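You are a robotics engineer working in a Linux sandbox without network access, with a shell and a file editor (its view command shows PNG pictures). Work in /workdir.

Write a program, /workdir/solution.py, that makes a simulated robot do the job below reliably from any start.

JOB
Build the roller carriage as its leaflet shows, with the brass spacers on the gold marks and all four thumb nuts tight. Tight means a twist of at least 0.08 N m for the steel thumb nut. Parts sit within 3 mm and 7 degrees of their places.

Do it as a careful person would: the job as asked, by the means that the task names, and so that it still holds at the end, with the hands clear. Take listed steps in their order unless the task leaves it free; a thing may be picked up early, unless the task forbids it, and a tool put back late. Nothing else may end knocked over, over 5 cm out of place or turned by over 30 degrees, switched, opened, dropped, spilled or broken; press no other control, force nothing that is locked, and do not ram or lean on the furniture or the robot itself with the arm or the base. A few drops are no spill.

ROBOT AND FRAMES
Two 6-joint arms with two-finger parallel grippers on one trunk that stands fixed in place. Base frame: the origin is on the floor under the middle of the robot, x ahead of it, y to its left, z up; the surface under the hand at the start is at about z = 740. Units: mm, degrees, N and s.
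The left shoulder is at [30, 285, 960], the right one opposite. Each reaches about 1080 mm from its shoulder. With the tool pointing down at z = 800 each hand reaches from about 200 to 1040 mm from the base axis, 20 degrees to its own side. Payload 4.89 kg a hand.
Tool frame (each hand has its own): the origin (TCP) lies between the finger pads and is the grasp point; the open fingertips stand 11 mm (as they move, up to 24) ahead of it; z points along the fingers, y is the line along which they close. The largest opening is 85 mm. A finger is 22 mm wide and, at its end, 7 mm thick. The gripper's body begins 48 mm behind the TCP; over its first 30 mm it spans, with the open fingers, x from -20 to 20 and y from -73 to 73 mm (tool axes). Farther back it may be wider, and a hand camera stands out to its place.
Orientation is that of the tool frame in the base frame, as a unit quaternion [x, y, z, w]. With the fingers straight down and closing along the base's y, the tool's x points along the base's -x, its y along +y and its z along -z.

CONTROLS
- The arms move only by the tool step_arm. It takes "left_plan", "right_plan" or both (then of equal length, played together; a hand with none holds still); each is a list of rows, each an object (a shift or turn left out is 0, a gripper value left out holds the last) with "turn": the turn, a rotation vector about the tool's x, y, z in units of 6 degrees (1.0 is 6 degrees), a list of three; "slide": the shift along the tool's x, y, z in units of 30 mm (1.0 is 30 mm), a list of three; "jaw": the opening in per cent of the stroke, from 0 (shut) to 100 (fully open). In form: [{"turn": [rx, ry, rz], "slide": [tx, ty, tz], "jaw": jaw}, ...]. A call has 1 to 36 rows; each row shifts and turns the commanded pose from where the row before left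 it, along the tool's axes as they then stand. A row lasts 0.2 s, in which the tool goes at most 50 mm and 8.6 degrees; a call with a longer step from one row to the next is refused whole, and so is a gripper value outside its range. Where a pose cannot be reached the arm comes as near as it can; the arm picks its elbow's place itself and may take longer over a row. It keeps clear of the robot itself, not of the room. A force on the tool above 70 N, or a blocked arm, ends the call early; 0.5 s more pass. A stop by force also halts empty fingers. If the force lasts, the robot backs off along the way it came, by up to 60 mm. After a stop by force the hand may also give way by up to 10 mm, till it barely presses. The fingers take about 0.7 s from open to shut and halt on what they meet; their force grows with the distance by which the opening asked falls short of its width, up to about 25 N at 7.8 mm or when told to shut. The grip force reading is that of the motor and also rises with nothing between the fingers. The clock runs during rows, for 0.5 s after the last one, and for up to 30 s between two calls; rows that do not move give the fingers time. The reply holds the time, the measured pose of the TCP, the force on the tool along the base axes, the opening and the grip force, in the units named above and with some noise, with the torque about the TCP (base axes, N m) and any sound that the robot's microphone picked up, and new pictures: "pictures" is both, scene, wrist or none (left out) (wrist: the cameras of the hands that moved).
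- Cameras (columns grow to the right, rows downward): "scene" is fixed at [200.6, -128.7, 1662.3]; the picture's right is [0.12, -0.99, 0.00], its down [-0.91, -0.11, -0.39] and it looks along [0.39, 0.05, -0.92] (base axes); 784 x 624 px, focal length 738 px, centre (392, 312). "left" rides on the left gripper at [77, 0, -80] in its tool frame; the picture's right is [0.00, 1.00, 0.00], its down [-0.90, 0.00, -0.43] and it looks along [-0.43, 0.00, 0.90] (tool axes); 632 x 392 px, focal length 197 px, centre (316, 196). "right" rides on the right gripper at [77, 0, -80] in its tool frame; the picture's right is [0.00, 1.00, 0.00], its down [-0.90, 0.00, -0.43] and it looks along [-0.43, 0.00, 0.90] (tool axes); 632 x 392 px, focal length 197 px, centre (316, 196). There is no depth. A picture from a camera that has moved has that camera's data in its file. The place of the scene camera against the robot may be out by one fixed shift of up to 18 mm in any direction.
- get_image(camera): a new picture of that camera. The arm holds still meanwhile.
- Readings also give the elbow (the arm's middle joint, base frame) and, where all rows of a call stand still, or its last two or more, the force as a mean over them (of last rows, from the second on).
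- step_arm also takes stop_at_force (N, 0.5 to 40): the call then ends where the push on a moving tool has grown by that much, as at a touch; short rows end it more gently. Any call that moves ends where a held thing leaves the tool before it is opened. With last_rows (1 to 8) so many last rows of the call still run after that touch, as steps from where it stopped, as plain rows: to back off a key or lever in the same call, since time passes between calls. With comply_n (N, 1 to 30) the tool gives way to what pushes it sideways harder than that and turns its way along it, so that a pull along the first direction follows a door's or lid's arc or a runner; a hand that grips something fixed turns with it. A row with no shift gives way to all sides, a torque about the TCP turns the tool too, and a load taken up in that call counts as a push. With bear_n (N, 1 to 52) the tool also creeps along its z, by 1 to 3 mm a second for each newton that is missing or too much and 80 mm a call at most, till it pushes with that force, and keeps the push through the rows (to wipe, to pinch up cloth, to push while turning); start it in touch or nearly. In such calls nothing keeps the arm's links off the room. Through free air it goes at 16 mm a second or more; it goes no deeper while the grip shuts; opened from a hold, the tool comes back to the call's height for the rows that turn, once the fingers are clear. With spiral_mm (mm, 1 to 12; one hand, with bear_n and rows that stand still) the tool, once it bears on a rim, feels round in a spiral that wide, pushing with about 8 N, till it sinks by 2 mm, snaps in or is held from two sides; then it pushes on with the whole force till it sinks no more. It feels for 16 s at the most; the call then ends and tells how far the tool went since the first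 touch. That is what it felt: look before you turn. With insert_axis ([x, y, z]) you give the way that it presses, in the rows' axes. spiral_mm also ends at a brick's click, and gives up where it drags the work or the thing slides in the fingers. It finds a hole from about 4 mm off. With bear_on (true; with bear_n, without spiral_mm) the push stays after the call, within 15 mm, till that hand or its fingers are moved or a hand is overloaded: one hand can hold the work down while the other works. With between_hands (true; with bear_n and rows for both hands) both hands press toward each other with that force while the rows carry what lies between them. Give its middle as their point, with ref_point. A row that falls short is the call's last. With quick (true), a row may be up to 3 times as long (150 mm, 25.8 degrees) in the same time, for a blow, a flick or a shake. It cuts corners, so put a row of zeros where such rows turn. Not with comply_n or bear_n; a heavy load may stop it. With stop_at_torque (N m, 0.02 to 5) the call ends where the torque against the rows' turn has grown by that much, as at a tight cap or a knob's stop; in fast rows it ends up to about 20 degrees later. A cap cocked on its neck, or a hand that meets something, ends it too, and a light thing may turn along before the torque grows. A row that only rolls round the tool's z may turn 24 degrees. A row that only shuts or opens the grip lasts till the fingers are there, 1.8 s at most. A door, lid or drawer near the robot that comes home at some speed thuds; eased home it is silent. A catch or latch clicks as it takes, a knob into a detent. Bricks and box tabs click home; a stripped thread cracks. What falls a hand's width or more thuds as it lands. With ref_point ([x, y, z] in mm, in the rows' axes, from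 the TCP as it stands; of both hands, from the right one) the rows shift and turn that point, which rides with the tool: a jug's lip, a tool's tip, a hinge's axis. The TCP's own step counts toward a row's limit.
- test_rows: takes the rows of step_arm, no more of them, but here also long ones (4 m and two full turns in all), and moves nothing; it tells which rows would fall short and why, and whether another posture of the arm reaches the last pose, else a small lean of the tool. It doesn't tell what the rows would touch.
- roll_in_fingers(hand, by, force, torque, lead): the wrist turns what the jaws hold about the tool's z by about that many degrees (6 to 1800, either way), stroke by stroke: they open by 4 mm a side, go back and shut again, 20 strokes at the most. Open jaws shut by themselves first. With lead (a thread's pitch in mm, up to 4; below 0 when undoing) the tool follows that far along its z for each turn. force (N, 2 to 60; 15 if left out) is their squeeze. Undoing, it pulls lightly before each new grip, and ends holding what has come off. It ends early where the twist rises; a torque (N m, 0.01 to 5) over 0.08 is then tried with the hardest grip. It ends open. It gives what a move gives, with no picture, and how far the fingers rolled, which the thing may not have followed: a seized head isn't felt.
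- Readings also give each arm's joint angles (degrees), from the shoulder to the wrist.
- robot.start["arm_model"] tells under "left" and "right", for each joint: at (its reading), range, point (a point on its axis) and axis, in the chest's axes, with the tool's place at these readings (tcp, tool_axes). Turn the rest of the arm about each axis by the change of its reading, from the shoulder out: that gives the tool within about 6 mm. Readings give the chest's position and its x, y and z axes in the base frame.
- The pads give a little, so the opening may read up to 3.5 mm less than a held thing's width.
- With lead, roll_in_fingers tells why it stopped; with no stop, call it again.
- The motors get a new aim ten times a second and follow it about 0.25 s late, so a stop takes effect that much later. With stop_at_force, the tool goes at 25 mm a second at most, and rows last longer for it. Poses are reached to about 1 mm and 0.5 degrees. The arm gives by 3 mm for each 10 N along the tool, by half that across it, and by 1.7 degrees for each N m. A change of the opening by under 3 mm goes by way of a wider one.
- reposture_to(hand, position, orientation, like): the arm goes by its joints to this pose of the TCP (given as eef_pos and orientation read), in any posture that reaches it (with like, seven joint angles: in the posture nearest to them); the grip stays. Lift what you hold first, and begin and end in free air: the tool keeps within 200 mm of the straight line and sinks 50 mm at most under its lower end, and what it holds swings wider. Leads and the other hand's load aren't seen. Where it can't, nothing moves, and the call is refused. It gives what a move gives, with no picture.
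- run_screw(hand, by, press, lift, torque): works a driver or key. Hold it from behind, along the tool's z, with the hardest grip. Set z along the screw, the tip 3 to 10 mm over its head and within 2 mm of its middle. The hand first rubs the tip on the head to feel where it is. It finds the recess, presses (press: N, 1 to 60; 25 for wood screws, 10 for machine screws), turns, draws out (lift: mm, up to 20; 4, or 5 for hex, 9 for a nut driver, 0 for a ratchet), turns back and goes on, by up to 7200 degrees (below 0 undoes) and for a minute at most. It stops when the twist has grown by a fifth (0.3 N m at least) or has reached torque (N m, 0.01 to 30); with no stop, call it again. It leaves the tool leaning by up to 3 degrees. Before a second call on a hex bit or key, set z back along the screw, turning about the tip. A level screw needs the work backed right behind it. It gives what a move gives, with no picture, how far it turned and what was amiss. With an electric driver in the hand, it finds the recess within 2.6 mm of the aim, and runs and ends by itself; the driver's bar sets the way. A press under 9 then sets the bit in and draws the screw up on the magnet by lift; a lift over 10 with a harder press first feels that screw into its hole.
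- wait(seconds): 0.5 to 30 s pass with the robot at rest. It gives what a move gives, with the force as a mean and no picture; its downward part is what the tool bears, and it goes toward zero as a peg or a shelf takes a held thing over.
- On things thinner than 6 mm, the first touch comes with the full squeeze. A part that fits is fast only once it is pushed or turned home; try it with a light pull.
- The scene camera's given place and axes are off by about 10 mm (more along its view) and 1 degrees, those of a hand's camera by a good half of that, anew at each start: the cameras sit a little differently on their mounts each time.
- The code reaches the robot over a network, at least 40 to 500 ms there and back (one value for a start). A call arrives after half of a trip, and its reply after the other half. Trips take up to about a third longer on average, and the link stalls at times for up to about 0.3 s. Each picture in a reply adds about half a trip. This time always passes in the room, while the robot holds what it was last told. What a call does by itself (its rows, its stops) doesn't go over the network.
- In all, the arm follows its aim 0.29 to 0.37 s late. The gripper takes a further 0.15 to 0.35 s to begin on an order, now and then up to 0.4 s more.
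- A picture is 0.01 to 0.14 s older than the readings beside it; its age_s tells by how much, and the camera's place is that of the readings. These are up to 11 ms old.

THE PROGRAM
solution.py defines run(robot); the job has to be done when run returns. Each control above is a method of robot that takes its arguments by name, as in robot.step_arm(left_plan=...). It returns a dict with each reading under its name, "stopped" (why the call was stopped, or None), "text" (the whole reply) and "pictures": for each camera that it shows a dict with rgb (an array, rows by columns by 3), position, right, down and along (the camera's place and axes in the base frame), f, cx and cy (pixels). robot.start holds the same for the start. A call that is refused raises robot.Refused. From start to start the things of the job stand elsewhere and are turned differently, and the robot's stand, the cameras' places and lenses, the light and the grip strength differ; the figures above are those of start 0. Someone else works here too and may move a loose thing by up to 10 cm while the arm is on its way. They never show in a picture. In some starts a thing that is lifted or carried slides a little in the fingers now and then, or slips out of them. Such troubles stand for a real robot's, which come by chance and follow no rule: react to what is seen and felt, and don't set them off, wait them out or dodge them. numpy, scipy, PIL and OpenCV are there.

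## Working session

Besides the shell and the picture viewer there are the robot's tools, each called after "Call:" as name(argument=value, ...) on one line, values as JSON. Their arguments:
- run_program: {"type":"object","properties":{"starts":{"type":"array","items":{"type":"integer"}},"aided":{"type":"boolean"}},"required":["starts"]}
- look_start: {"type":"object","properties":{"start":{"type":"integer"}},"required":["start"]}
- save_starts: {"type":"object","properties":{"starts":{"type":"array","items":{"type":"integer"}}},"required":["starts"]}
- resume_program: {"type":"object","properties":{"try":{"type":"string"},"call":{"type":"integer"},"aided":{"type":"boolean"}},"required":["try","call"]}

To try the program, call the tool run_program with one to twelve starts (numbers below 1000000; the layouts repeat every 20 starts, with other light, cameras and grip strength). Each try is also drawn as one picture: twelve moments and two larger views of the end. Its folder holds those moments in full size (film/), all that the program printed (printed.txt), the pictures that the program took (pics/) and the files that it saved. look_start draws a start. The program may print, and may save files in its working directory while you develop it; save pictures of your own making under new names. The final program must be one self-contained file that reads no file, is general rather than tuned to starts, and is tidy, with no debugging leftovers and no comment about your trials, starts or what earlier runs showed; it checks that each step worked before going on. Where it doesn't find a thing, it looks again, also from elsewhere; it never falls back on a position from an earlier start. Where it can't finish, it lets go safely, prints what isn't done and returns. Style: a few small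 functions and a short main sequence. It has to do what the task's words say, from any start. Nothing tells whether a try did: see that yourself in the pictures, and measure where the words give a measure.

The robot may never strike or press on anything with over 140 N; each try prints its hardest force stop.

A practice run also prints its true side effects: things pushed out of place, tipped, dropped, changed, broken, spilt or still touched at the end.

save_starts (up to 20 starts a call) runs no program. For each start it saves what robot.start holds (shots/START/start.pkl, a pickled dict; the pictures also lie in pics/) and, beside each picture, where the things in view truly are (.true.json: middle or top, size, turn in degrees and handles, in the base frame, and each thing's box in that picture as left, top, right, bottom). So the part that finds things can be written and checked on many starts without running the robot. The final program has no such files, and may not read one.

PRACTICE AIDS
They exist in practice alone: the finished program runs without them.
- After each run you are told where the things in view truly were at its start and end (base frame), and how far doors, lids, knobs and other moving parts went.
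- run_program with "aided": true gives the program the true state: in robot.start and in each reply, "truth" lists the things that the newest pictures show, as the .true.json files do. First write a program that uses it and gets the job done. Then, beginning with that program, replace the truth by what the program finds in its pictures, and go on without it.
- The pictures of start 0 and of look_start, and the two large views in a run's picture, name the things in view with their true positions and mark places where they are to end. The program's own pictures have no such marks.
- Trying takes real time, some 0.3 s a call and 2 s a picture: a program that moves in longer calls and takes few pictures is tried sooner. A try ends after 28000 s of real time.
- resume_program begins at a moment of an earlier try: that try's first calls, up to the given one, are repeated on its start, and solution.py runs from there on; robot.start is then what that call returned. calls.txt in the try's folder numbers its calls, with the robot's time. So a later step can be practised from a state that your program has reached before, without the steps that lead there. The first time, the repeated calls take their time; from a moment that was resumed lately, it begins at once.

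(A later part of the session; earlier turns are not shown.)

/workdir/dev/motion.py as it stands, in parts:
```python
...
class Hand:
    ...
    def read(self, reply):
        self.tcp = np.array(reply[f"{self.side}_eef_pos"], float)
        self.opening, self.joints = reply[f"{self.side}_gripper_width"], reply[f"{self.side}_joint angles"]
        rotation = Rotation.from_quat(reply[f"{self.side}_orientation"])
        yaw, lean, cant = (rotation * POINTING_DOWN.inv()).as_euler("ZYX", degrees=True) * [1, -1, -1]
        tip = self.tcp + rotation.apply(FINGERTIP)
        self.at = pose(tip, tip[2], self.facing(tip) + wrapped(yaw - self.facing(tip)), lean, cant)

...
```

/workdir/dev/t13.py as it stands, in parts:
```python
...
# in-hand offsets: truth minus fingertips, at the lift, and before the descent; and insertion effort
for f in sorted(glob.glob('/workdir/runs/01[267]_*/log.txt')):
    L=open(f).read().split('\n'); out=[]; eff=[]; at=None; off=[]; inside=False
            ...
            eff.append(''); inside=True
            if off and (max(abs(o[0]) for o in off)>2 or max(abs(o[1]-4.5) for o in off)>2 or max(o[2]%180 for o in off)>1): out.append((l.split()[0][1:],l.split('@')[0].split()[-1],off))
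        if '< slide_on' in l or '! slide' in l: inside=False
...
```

```bash
cd /workdir && sed -i "s#'/workdir/runs/01\[267\]_\*/log.txt'#'/workdir/runs/%s_*/log.txt' % __import__('sys').argv[1]#; s/o\[1\]-4.5) for o in off)>2/o[1]-4.5) for o in off)>3.6/" dev/t13.py && python3 dev/t13.py 021 | cut -c1-200; cat > dev/sup.py <<'E'
import re,glob,sys,numpy as np
# weakest supports per run
for f in sorted(glob.glob('/workdir/runs/%s_*/log.txt'%sys.argv[1])):
    T=open(f).read(); out=[]
    for k in ('look_at','check_plate','held_part','find_plate'):
        v=sorted(float(x) for x in re.findall(r'< %s .*?sup (-?[\d.]+)'%k,T)); out.append(f'{k} {v[:3]}')
    n=sorted(float(x) for x in re.findall(r'< pick .*?thumb nut.*?sup ([\d.]+)',T))
    print(f.split('/')[-2],*out,'nut',n[:2],'cal',T.count('< calibrate'),'grip',np.median([float(x) for x in re.findall(r'jaw0 .* w [123]\d\.\d g ([\d.]+)',T)]))
E
python3 dev/sup.py 021
```

```text
021_start20 . ....S... ....S... ....S... ....S... ....S... ....S... ....S... ....S... ....S... ....S... ....S... ....S... ....S... ....S... ....S...
     ('564','spacer',[(1,4,180),(2,4,180),(1,4,180),(1,4,180),(1,4,180),(1,4,180),(2,4,180),(2,4,180),(1,4,180),(2,4,180),(1,4,180),(2,4,179),(1,4,180),(1,4,180),(1,4,180),(1,4,180),(1,4,180),(1,4,180
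021_start21 . . . . . . . . .. . . . .... .
021_start23 .. . .... . . .. . . . . .. . . .
021_start24 . . . . . .. . . . . . . . .
     ('77','spacer',[(4,5,0),(3,5,0),(4,5,0),(4,4,0)])
021_start26 . . . . . . . . . . . . . .
021_start29 . .. . . . .... . . . .. . . . .
021_start31 ... . . . . . . . . . . . . .
     ('125','spacer',[(6,1,0),(6,1,1),(6,1,1),(6,1,0)])
021_start32 ....S . .. . . . . .. .. . . . . .
021_start20 look_at [0.79, 0.8, 0.82] check_plate [0.25, 0.26, 0.26] held_part [0.44, 0.46, 0.47] find_plate [0.31, 0.38, 0.51] nut [] cal 1 grip 35.6
021_start21 look_at [0.69, 0.71, 0.71] check_plate [0.42, 0.46, 0.49] held_part [0.44, 0.54, 0.61] find_plate [0.82] nut [0.77, 0.87] cal 1 grip 42.650000000000006
021_start23 look_at [0.64, 0.65, 0.65] check_plate [0.47, 0.49, 0.5] held_part [0.46, 0.47, 0.48] find_plate [0.89] nut [0.84, 0.89] cal 1 grip 42.8
021_start24 look_at [0.63, 0.66, 0.67] check_plate [0.47, 0.49, 0.5] held_part [0.59, 0.64, 0.65] find_plate [0.9] nut [0.86, 0.89] cal 1 grip 33.650000000000006
021_start26 look_at [0.68, 0.69, 0.7] check_plate [0.47, 0.5, 0.5] held_part [0.54, 0.55, 0.57] find_plate [0.81, 0.91] nut [0.92, 0.93] cal 1 grip 37.8
021_start29 look_at [0.65, 0.65, 0.67] check_plate [0.44, 0.44, 0.49] held_part [0.52, 0.61, 0.61] find_plate [0.85] nut [0.75, 0.85] cal 1 grip 21.1
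021_start31 look_at [0.71, 0.72, 0.74] check_plate [0.32, 0.32, 0.4] held_part [0.56, 0.62, 0.64] find_plate [0.87] nut [0.82, 0.84] cal 1 grip 26.7
021_start32 look_at [0.65, 0.66, 0.67] check_plate [0.43, 0.43, 0.44] held_part [0.41, 0.47, 0.49] find_plate [0.69] nut [0.84, 0.85] cal 1 grip 34.8
```

Call:
run_program(starts=[20,27,28,30,33,35,36,38], aided=true)

```text
start 20: the program ran to its end; ended at 890 s after 434 calls; force stops 0; side effects: none; picture: runs/022_start20/film.png
truly, at the start (base frame, mm): black carriage plate middle [487.0, 5.0, 770.0], turned 64.0 degrees; round spacer middle [577.0, -165.0, 746.0], turned -1.0 degrees; white guide roller middle [401.0, -81.0, 746.0], turned 119.0 degrees; round spacer middle [429.0, -122.0, 746.0], turned -29.0 degrees; white guide roller middle [493.0, 203.0, 746.0], turned 46.0 degrees; brass spacer middle [660.0, -130.0, 746.0], turned -65.0 degrees; white guide roller middle [448.0, -169.0, 746.0], turned -48.0 degrees; brass spacer middle [682.0, -76.0, 746.0], turned -21.0 degrees; white guide roller middle [731.0, -139.0, 746.0], turned 89.0 degrees; orange bridge bar middle [542.0, -99.0, 744.0], turned 141.0 degrees; orange bridge bar middle [633.0, -266.0, 744.0], turned -22.0 degrees; steel thumb nut middle [759.0, -48.0, 747.0], turned -65.0 degrees; steel thumb nut middle [609.0, 37.0, 747.0], turned -168.0 degrees; steel thumb nut middle [565.0, 74.0, 747.0], turned -83.0 degrees; steel thumb nut middle [512.0, -206.0, 747.0], turned -30.0 degrees; roller carriage leaflet middle [780.0, 191.0, 873.0], turned -41.0 degrees
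truly, at the end (base frame, mm): black carriage plate middle [487.0, 5.0, 770.0], turned 65.0 degrees; round spacer middle [508.0, -42.0, 756.0], turned 70.0 degrees; white guide roller middle [465.0, 53.0, 768.0], turned 138.0 degrees; round spacer middle [436.0, -9.0, 756.0], turned 85.0 degrees; white guide roller middle [538.0, 19.0, 768.0], turned 51.0 degrees; brass spacer middle [538.0, 19.0, 756.0], turned 3.0 degrees; white guide roller middle [509.0, -42.0, 768.0], turned -103.0 degrees; brass spacer middle [465.0, 53.0, 756.0], turned 63.0 degrees; white guide roller middle [436.0, -9.0, 768.0], turned -137.0 degrees; orange bridge bar middle [501.0, 36.0, 778.0], turned 65.0 degrees; orange bridge bar middle [472.0, -25.0, 778.0], turned -115.0 degrees; steel thumb nut middle [465.0, 53.0, 796.0], turned 76.0 degrees; steel thumb nut middle [538.0, 19.0, 796.0], turned -132.0 degrees; steel thumb nut middle [436.0, -8.0, 796.0], turned 32.0 degrees; steel thumb nut middle [509.0, -43.0, 796.0], turned -101.0 degrees
truly, parts that move: flat spares box right front ear turns from 90 (shut) to 0 (open) degrees: -0 at the start, -0 to -0 on the way, -0 at the end; flat spares box inner wall turns from 90 (shut) to 0 (open) degrees: 0 at the start, 0 to 0 on the way, 0 at the end; flat spares box left front ear turns from 90 (shut) to 0 (open) degrees: -0 at the start, -0 to -0 on the way, -0 at the end
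Trying again: the part has slipped out of the fingers.
Trying again: the guide roller has slipped.
Trying again: the part has slipped out of the fingers.
Trying again: the part has slipped out of the fingers.
Trying again: the part has slipped out of the fingers.
Putting a fallen thumb nut right.
calls 434 rt 1332

start 27: the program ran to its end; ended at 597 s after 320 calls; force stops 0; side effects: none; picture: runs/022_start27/film.png
truly, at the start (base frame, mm): black carriage plate middle [628.0, 17.0, 770.0], turned -35.0 degrees; round spacer middle [582.0, 210.0, 746.0], turned 82.0 degrees; white guide roller middle [519.0, -80.0, 746.0], turned -76.0 degrees; round spacer middle [487.0, -119.0, 746.0], turned -146.0 degrees; white guide roller middle [377.0, -83.0, 746.0], turned -44.0 degrees; brass spacer middle [467.0, -59.0, 746.0], turned 129.0 degrees; white guide roller middle [532.0, -147.0, 746.0], turned -48.0 degrees; brass spacer middle [808.0, -194.0, 746.0], turned 19.0 degrees; white guide roller middle [742.0, -68.0, 746.0], turned -14.0 degrees; orange bridge bar middle [405.0, 18.0, 744.0], turned 98.0 degrees; orange bridge bar middle [700.0, -284.0, 744.0], turned -63.0 degrees; steel thumb nut middle [738.0, -150.0, 747.0], turned -113.0 degrees; steel thumb nut middle [537.0, 130.0, 747.0], turned -52.0 degrees; steel thumb nut middle [797.0, -20.0, 747.0], turned -124.0 degrees; steel thumb nut middle [677.0, 158.0, 747.0], turned 89.0 degrees; flat spares box inner wall middle [791.0, -296.0, 741.0], turned to 0.0 degrees (shut 90.0, open 0.0)
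truly, at the end (base frame, mm): black carriage plate middle [628.0, 17.0, 770.0], turned -36.0 degrees; round spacer middle [577.0, 5.0, 756.0], turned -163.0 degrees; white guide roller middle [679.0, 30.0, 768.0], turned -62.0 degrees; round spacer middle [624.0, 70.0, 756.0], turned -133.0 degrees; white guide roller middle [632.0, -35.0, 768.0], turned -131.0 degrees; brass spacer middle [632.0, -35.0, 756.0], turned 83.0 degrees; white guide roller middle [624.0, 70.0, 768.0], turned -24.0 degrees; brass spacer middle [679.0, 30.0, 756.0], turned 144.0 degrees; white guide roller middle [577.0, 5.0, 768.0], turned 99.0 degrees; orange bridge bar middle [600.0, 37.0, 778.0], turned 144.0 degrees; orange bridge bar middle [656.0, -3.0, 778.0], turned -36.0 degrees; steel thumb nut middle [624.0, 69.0, 796.0], turned -79.0 degrees; steel thumb nut middle [632.0, -35.0, 796.0], turned -140.0 degrees; steel thumb nut middle [679.0, 29.0, 796.0], turned -101.0 degrees; steel thumb nut middle [577.0, 5.0, 796.0], turned -168.0 degrees
truly, parts that move: flat spares box inner wall turns from 90 (shut) to 0 (open) degrees: 0 at the start, 0 to 0 on the way, 0 at the end
calls 320 rt 987

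start 28: the program ran to its end; ended at 814 s after 435 calls; force stops 0; side effects: none; picture: runs/022_start28/film.png
truly, at the start (base frame, mm): black carriage plate middle [565.0, 145.0, 770.0], turned 43.0 degrees; round spacer middle [712.0, 123.0, 746.0], turned -40.0 degrees; white guide roller middle [396.0, 222.0, 746.0], turned 167.0 degrees; round spacer middle [700.0, 168.0, 746.0], turned 163.0 degrees; white guide roller middle [617.0, 306.0, 746.0], turned -28.0 degrees; brass spacer middle [526.0, 369.0, 746.0], turned 85.0 degrees; white guide roller middle [827.0, 129.0, 746.0], turned 106.0 degrees; brass spacer middle [582.0, 393.0, 746.0], turned -164.0 degrees; white guide roller middle [651.0, 259.0, 746.0], turned -35.0 degrees; orange bridge bar middle [390.0, 92.0, 744.0], turned 11.0 degrees; orange bridge bar middle [572.0, -3.0, 744.0], turned -54.0 degrees; steel thumb nut middle [702.0, 31.0, 747.0], turned -153.0 degrees; steel thumb nut middle [547.0, 293.0, 747.0], turned -127.0 degrees; steel thumb nut middle [458.0, 248.0, 747.0], turned 63.0 degrees; steel thumb nut middle [611.0, -114.0, 747.0], turned -13.0 degrees; roller carriage leaflet middle [840.0, 350.0, 873.0], turned -39.0 degrees
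truly, at the end (base frame, mm): black carriage plate middle [564.0, 145.0, 770.0], turned 43.0 degrees; white guide roller middle [567.0, 93.0, 768.0], turned 60.0 degrees; white guide roller middle [616.0, 139.0, 768.0], turned -64.0 degrees; white guide roller middle [562.0, 198.0, 768.0], turned 170.0 degrees; brass spacer middle [562.0, 197.0, 756.0], turned -78.0 degrees; white guide roller middle [512.0, 151.0, 768.0], turned -152.0 degrees; orange bridge bar middle [590.0, 168.0, 778.0], turned 43.0 degrees; orange bridge bar middle [539.0, 122.0, 778.0], turned 43.0 degrees; steel thumb nut middle [562.0, 197.0, 796.0], turned -21.0 degrees; steel thumb nut middle [617.0, 139.0, 796.0], turned -146.0 degrees; steel thumb nut middle [567.0, 93.0, 796.0], turned -43.0 degrees; steel thumb nut middle [512.0, 151.0, 796.0], turned 90.0 degrees
truly, parts that move: flat spares box inner wall turns from 90 (shut) to 0 (open) degrees: 0 at the start, 0 to 0 on the way, 0 at the end
Trying again: the part has slipped out of the fingers.
Trying again: the part has slipped out of the fingers.
Putting a fallen thumb nut right.
Putting a fallen thumb nut right.
Trying again: the part has slipped out of the fingers.
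Putting a fallen thumb nut right.
calls 435 rt 1253

start 30: the program ran to its end; ended at 636 s after 303 calls; force stops 0; side effects: none; picture: runs/022_start30/film.png
truly, at the start (base frame, mm): black carriage plate middle [586.0, 6.0, 770.0], turned 158.0 degrees; round spacer middle [611.0, 167.0, 746.0], turned -152.0 degrees; white guide roller middle [388.0, -19.0, 746.0], turned 97.0 degrees; round spacer middle [687.0, 118.0, 746.0], turned -108.0 degrees; white guide roller middle [540.0, 150.0, 746.0], turned -2.0 degrees; brass spacer middle [797.0, -67.0, 746.0], turned -54.0 degrees; white guide roller middle [704.0, -36.0, 746.0], turned 31.0 degrees; brass spacer middle [270.0, 59.0, 746.0], turned -70.0 degrees; white guide roller middle [735.0, 34.0, 746.0], turned -143.0 degrees; orange bridge bar middle [446.0, 96.0, 744.0], turned 165.0 degrees; orange bridge bar middle [485.0, -122.0, 744.0], turned -138.0 degrees; steel thumb nut middle [566.0, 212.0, 747.0], turned -53.0 degrees; steel thumb nut middle [492.0, 254.0, 747.0], turned -66.0 degrees; steel thumb nut middle [664.0, -66.0, 747.0], turned -66.0 degrees; steel thumb nut middle [403.0, 141.0, 747.0], turned 134.0 degrees; roller carriage leaflet middle [747.0, 310.0, 873.0], turned -53.0 degrees
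truly, at the end (base frame, mm): black carriage plate middle [587.0, 6.0, 770.0], turned 159.0 degrees; round spacer middle [633.0, 31.0, 756.0], turned -133.0 degrees; white guide roller middle [541.0, -20.0, 768.0], turned -154.0 degrees; round spacer middle [605.0, -43.0, 756.0], turned -168.0 degrees; white guide roller middle [605.0, -43.0, 768.0], turned -73.0 degrees; brass spacer middle [569.0, 56.0, 756.0], turned -21.0 degrees; white guide roller middle [633.0, 31.0, 768.0], turned 59.0 degrees; brass spacer middle [541.0, -19.0, 756.0], turned 38.0 degrees; white guide roller middle [569.0, 55.0, 768.0], turned -104.0 degrees; orange bridge bar middle [556.0, 18.0, 778.0], turned 159.0 degrees; orange bridge bar middle [619.0, -6.0, 778.0], turned -21.0 degrees; steel thumb nut middle [605.0, -44.0, 796.0], turned -124.0 degrees; steel thumb nut middle [570.0, 55.0, 796.0], turned -59.0 degrees; steel thumb nut middle [633.0, 31.0, 796.0], turned -17.0 degrees; steel thumb nut middle [541.0, -19.0, 796.0], turned -127.0 degrees
truly, parts that move: flat spares box wall top turns from 90 (shut) to 0 (open) degrees: -0 at the start, -0 to -0 on the way, -0 at the end; flat spares box inner wall turns from 90 (shut) to 0 (open) degrees: 0 at the start, 0 to 0 on the way, 0 at the end; flat spares box left front ear turns from 90 (shut) to 0 (open) degrees: -0 at the start, -0 to -0 on the way, -0 at the end
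Trying again: the bridge bar isn't as it was seen before.
calls 303 rt 971

start 33: the program ran to its end; ended at 617 s after 275 calls; force stops 0; side effects: none; picture: runs/022_start33/film.png
truly, at the start (base frame, mm): black carriage plate middle [323.0, 33.0, 770.0], turned -9.0 degrees; round spacer middle [354.0, 196.0, 746.0], turned 90.0 degrees; white guide roller middle [474.0, 102.0, 746.0], turned -87.0 degrees; round spacer middle [370.0, -87.0, 746.0], turned -12.0 degrees; white guide roller middle [563.0, -2.0, 746.0], turned 151.0 degrees; brass spacer middle [439.0, -2.0, 746.0], turned 68.0 degrees; white guide roller middle [575.0, -149.0, 746.0], turned 88.0 degrees; brass spacer middle [495.0, -31.0, 746.0], turned -47.0 degrees; white guide roller middle [516.0, -125.0, 746.0], turned 167.0 degrees; orange bridge bar middle [247.0, 191.0, 744.0], turned 145.0 degrees; orange bridge bar middle [354.0, -127.0, 744.0], turned 87.0 degrees; steel thumb nut middle [486.0, 12.0, 747.0], turned 146.0 degrees; steel thumb nut middle [433.0, 47.0, 747.0], turned 150.0 degrees; steel thumb nut middle [220.0, -36.0, 747.0], turned 154.0 degrees; steel thumb nut middle [444.0, 150.0, 747.0], turned -103.0 degrees; pulley middle [530.0, -340.0, 749.0], turned 90.0 degrees
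truly, at the end (base frame, mm): black carriage plate middle [323.0, 32.0, 770.0], turned -9.0 degrees; round spacer middle [283.0, -2.0, 756.0], turned -159.0 degrees; white guide roller middle [350.0, -13.0, 768.0], turned -147.0 degrees; round spacer middle [295.0, 77.0, 756.0], turned 8.0 degrees; white guide roller middle [283.0, -2.0, 768.0], turned -78.0 degrees; brass spacer middle [363.0, 66.0, 756.0], turned 109.0 degrees; white guide roller middle [363.0, 66.0, 768.0], turned 139.0 degrees; brass spacer middle [350.0, -13.0, 756.0], turned -69.0 degrees; white guide roller middle [295.0, 77.0, 768.0], turned -142.0 degrees; orange bridge bar middle [289.0, 37.0, 778.0], turned 171.0 degrees; orange bridge bar middle [356.0, 26.0, 778.0], turned 171.0 degrees; steel thumb nut middle [283.0, -2.0, 796.0], turned -92.0 degrees; steel thumb nut middle [350.0, -13.0, 796.0], turned 92.0 degrees; steel thumb nut middle [363.0, 66.0, 796.0], turned 163.0 degrees; steel thumb nut middle [296.0, 77.0, 796.0], turned -85.0 degrees; flat spares box middle [350.0, -422.0, 741.0], turned -180.0 degrees
truly, parts that move: flat spares box inner wall turns from 90 (shut) to 0 (open) degrees: 0 at the start, 0 to 0 on the way, 0 at the end; flat spares box left front ear turns from 90 (shut) to 0 (open) degrees: -0 at the start, -0 to -0 on the way, -0 at the end
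calls 275 rt 968

start 35: the program ran to its end; ended at 710 s after 378 calls; force stops 0; side effects: none; picture: runs/022_start35/film.png
truly, at the start (base frame, mm): black carriage plate middle [446.0, 59.0, 770.0], turned -50.0 degrees; round spacer middle [672.0, 36.0, 746.0], turned -113.0 degrees; white guide roller middle [588.0, 9.0, 746.0], turned 34.0 degrees; round spacer middle [581.0, -77.0, 746.0], turned 14.0 degrees; white guide roller middle [369.0, 135.0, 746.0], turned -32.0 degrees; brass spacer middle [574.0, 156.0, 746.0], turned -168.0 degrees; white guide roller middle [645.0, -52.0, 746.0], turned 84.0 degrees; brass spacer middle [629.0, -135.0, 746.0], turned -129.0 degrees; white guide roller middle [701.0, -107.0, 746.0], turned -116.0 degrees; orange bridge bar middle [551.0, 286.0, 744.0], turned -83.0 degrees; orange bridge bar middle [841.0, -44.0, 744.0], turned 23.0 degrees; steel thumb nut middle [434.0, 204.0, 747.0], turned 18.0 degrees; steel thumb nut middle [609.0, 54.0, 747.0], turned 45.0 degrees; steel thumb nut middle [700.0, 98.0, 747.0], turned 66.0 degrees; steel thumb nut middle [702.0, -20.0, 747.0], turned 103.0 degrees; roller carriage leaflet middle [818.0, 279.0, 873.0], turned -51.0 degrees
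truly, at the end (base frame, mm): black carriage plate middle [581.0, -132.0, 770.0], turned -20.0 degrees; round spacer middle [536.0, -158.0, 756.0], turned 2.0 degrees; white guide roller middle [563.0, -83.0, 768.0], turned 146.0 degrees; round spacer middle [563.0, -83.0, 756.0], turned -64.0 degrees; white guide roller middle [627.0, -106.0, 768.0], turned -34.0 degrees; brass spacer middle [600.0, -181.0, 756.0], turned 159.0 degrees; white guide roller middle [536.0, -159.0, 768.0], turned -69.0 degrees; brass spacer middle [626.0, -106.0, 756.0], turned -20.0 degrees; white guide roller middle [600.0, -181.0, 768.0], turned -165.0 degrees; orange bridge bar middle [613.0, -144.0, 778.0], turned -20.0 degrees; orange bridge bar middle [549.0, -121.0, 778.0], turned -20.0 degrees; steel thumb nut middle [536.0, -158.0, 796.0], turned 117.0 degrees; steel thumb nut middle [627.0, -106.0, 796.0], turned 77.0 degrees; steel thumb nut middle [563.0, -83.0, 796.0], turned 96.0 degrees; steel thumb nut middle [600.0, -181.0, 796.0], turned 55.0 degrees
truly, parts that move: flat spares box inner wall turns from 90 (shut) to 0 (open) degrees: 0 at the start, 0 to 0 on the way, 0 at the end; flat spares box right front ear turns from 90 (shut) to 0 (open) degrees: -0 at the start, -0 to -0 on the way, -0 at the end
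Trying again: the round spacer isn't as it was seen before.
Trying again: the round spacer isn't as it was seen before.
Trying again: the round spacer isn't as it was seen before.
Trying again: the round spacer isn't as it was seen before.
Trying again: the round spacer isn't as it was seen before.
Trying again: the round spacer isn't as it was seen before.
Trying again: the round spacer isn't as it was seen before.
Trying again: the round spacer isn't as it was seen before.
Trying again: the part has slipped out of the fingers.
Trying again: the guide roller isn't as it was seen before.
Trying again: the guide roller isn't as it was seen before.
Trying again: the bridge bar isn't as it was seen before.
calls 378 rt 1154

start 36: the program ran to its end; ended at 592 s after 289 calls; force stops 0; side effects: none; picture: runs/022_start36/film.png
truly, at the start (base frame, mm): black carriage plate middle [527.0, 74.0, 770.0], turned -45.0 degrees; round spacer middle [646.0, 58.0, 746.0], turned 141.0 degrees; white guide roller middle [378.0, -15.0, 746.0], turned 155.0 degrees; round spacer middle [258.0, 84.0, 746.0], turned 27.0 degrees; white guide roller middle [316.0, 102.0, 746.0], turned -64.0 degrees; brass spacer middle [481.0, 161.0, 746.0], turned -55.0 degrees; white guide roller middle [570.0, -104.0, 746.0], turned -148.0 degrees; brass spacer middle [450.0, -22.0, 746.0], turned 4.0 degrees; white guide roller middle [784.0, -13.0, 746.0], turned 139.0 degrees; orange bridge bar middle [378.0, 81.0, 744.0], turned -54.0 degrees; orange bridge bar middle [620.0, -20.0, 744.0], turned 89.0 degrees; steel thumb nut middle [577.0, 157.0, 747.0], turned -37.0 degrees; steel thumb nut middle [389.0, 213.0, 747.0], turned -111.0 degrees; steel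 thumb nut middle [521.0, 198.0, 747.0], turned -80.0 degrees; steel thumb nut middle [503.0, -44.0, 747.0], turned 128.0 degrees; roller carriage leaflet middle [739.0, 290.0, 873.0], turned -43.0 degrees
truly, at the end (base frame, mm): black carriage plate middle [526.0, 74.0, 770.0], turned -46.0 degrees; round spacer middle [473.0, 70.0, 756.0], turned -123.0 degrees; white guide roller middle [473.0, 71.0, 768.0], turned -120.0 degrees; round spacer middle [530.0, 126.0, 756.0], turned -7.0 degrees; white guide roller middle [530.0, 127.0, 768.0], turned -79.0 degrees; brass spacer middle [578.0, 78.0, 756.0], turned -46.0 degrees; white guide roller middle [521.0, 22.0, 768.0], turned 137.0 degrees; brass spacer middle [521.0, 22.0, 756.0], turned -46.0 degrees; white guide roller middle [578.0, 78.0, 768.0], turned 153.0 degrees; orange bridge bar middle [502.0, 99.0, 778.0], turned -45.0 degrees; orange bridge bar middle [549.0, 50.0, 778.0], turned 134.0 degrees; steel thumb nut middle [530.0, 126.0, 796.0], turned -43.0 degrees; steel thumb nut middle [521.0, 22.0, 796.0], turned 144.0 degrees; steel thumb nut middle [473.0, 70.0, 796.0], turned 3.0 degrees; steel thumb nut middle [578.0, 78.0, 796.0], turned 133.0 degrees
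truly, parts that move: flat spares box inner wall turns from 90 (shut) to 0 (open) degrees: 0 at the start, 0 to 0 on the way, 0 at the end
calls 289 rt 910

start 38: the program ran to its end; ended at 588 s after 291 calls; force stops 0; side effects: none; picture: runs/022_start38/film.png
truly, at the start (base frame, mm): black carriage plate middle [643.0, 32.0, 770.0], turned -51.0 degrees; round spacer middle [743.0, -96.0, 746.0], turned -146.0 degrees; white guide roller middle [536.0, 69.0, 746.0], turned -75.0 degrees; round spacer middle [754.0, 103.0, 746.0], turned 119.0 degrees; white guide roller middle [548.0, -66.0, 746.0], turned 71.0 degrees; brass spacer middle [844.0, -13.0, 746.0], turned 20.0 degrees; white guide roller middle [687.0, -107.0, 746.0], turned -151.0 degrees; brass spacer middle [443.0, -39.0, 746.0], turned -12.0 degrees; white guide roller middle [825.0, -68.0, 746.0], turned 0.0 degrees; orange bridge bar middle [478.0, 22.0, 744.0], turned 54.0 degrees; orange bridge bar middle [631.0, -175.0, 744.0], turned 62.0 degrees; steel thumb nut middle [510.0, 134.0, 747.0], turned -87.0 degrees; steel thumb nut middle [693.0, 118.0, 747.0], turned 57.0 degrees; steel thumb nut middle [872.0, -162.0, 747.0], turned -23.0 degrees; steel thumb nut middle [610.0, 147.0, 747.0], turned -56.0 degrees; roller carriage leaflet middle [915.0, 188.0, 873.0], turned -52.0 degrees
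truly, at the end (base frame, mm): black carriage plate middle [643.0, 33.0, 770.0], turned -50.0 degrees; round spacer middle [591.0, 34.0, 756.0], turned -47.0 degrees; white guide roller middle [634.0, -19.0, 768.0], turned -146.0 degrees; round spacer middle [652.0, 85.0, 756.0], turned 120.0 degrees; white guide roller middle [653.0, 85.0, 768.0], turned 71.0 degrees; brass spacer middle [634.0, -18.0, 756.0], turned -51.0 degrees; white guide roller middle [696.0, 32.0, 768.0], turned -142.0 degrees; brass spacer middle [696.0, 32.0, 756.0], turned 10.0 degrees; white guide roller middle [591.0, 34.0, 768.0], turned 110.0 degrees; orange bridge bar middle [665.0, 7.0, 778.0], turned 129.0 degrees; orange bridge bar middle [621.0, 60.0, 778.0], turned 129.0 degrees; steel thumb nut middle [653.0, 85.0, 796.0], turned -97.0 degrees; steel thumb nut middle [696.0, 32.0, 796.0], turned 26.0 degrees; steel thumb nut middle [591.0, 34.0, 796.0], turned 77.0 degrees; steel thumb nut middle [634.0, -19.0, 796.0], turned -156.0 degrees
truly, parts that move: flat spares box inner wall turns from 90 (shut) to 0 (open) degrees: 0 at the start, 0 to 0 on the way, 0 at the end; flat spares box left front ear turns from 90 (shut) to 0 (open) degrees: -0 at the start, -0 to -0 on the way, -0 at the end
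calls 291 rt 942
```

```bash
cd /workdir && ls && ls runs | tail -12 && wc -l dev/vision.py dev/motion.py dev/job.py && cat dev/lg.sh dev/lf.sh dev/ev.sh
```

```text
dev
pics
runs
shots
solution.py
start0
v
021_start26
021_start29
021_start31
021_start32
022_start20
022_start27
022_start28
022_start30
022_start33
022_start35
022_start36
022_start38
  439 dev/vision.py
  156 dev/motion.py
  485 dev/job.py
 1080 total
#!/bin/bash
# lg.sh run from to : compact log between calls
awk -v a=$2 -v b=$3 '{n=substr($1,2)+0} n>=a&&n<=b' runs/$1/log.txt | sed "s/; the commanded.*//; s/the force on the tool changed by as much as was asked/FORCE/; s/(right hand)://; s/(left hand)://; s/{'pictures': 'wrist'}/PIC/; s/'stop_at_//; s/\.0\([],]\)/\1/g; s/  */ /g; s/('plate[^)]*), //" | cut -c1-${4:-190}
#!/bin/bash
# function-level log + stops + changes of truth
dev/lg.sh $1 $2 $3 400 | awk '/ T \[/{if($0~/T \[\(.plate/ || $0~/T \[\]/) next; t=$0; sub(/^[^T]*/,"",t); n++; last=t; next} /NEW/{next} / \. /{ if($0~/row [0-9]|jaw0 /){ sub(/ F \[.*Mz [^ ]*/,""); sub(/ g [0-9.]* j7/," j7"); sub(/ [0-9]*s rt[0-9]*/,""); print}; next} {if(last!=""){print "      " last; last=""}; sub(/ [0-9]*s rt[0-9]*/,""); if($0!~/> (pick|locate|line_up|slide_on|set_right)|< (pick|check_plate|find_plate|held_part)|strays \[\]/) print}' | sed 's/ sup 0.00//g' | cut -c1-${4:-150}
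#!/bin/bash
# ev.sh run... : troubles with the truth next to them
for r in "$@"; do echo "== $r"; awk '/ T \[/{t=$0} / ! /{k=$1; if(k!=p){print substr($0,1,110); if($0~/slipped|left the tool|missed|seat/) print t}; p=k}' runs/$r/log.txt | sed "s/\.0\([],]\)/\1/g; s/  */ /g; s/('plate[^)]*), //" | cut -c1-220; done
```

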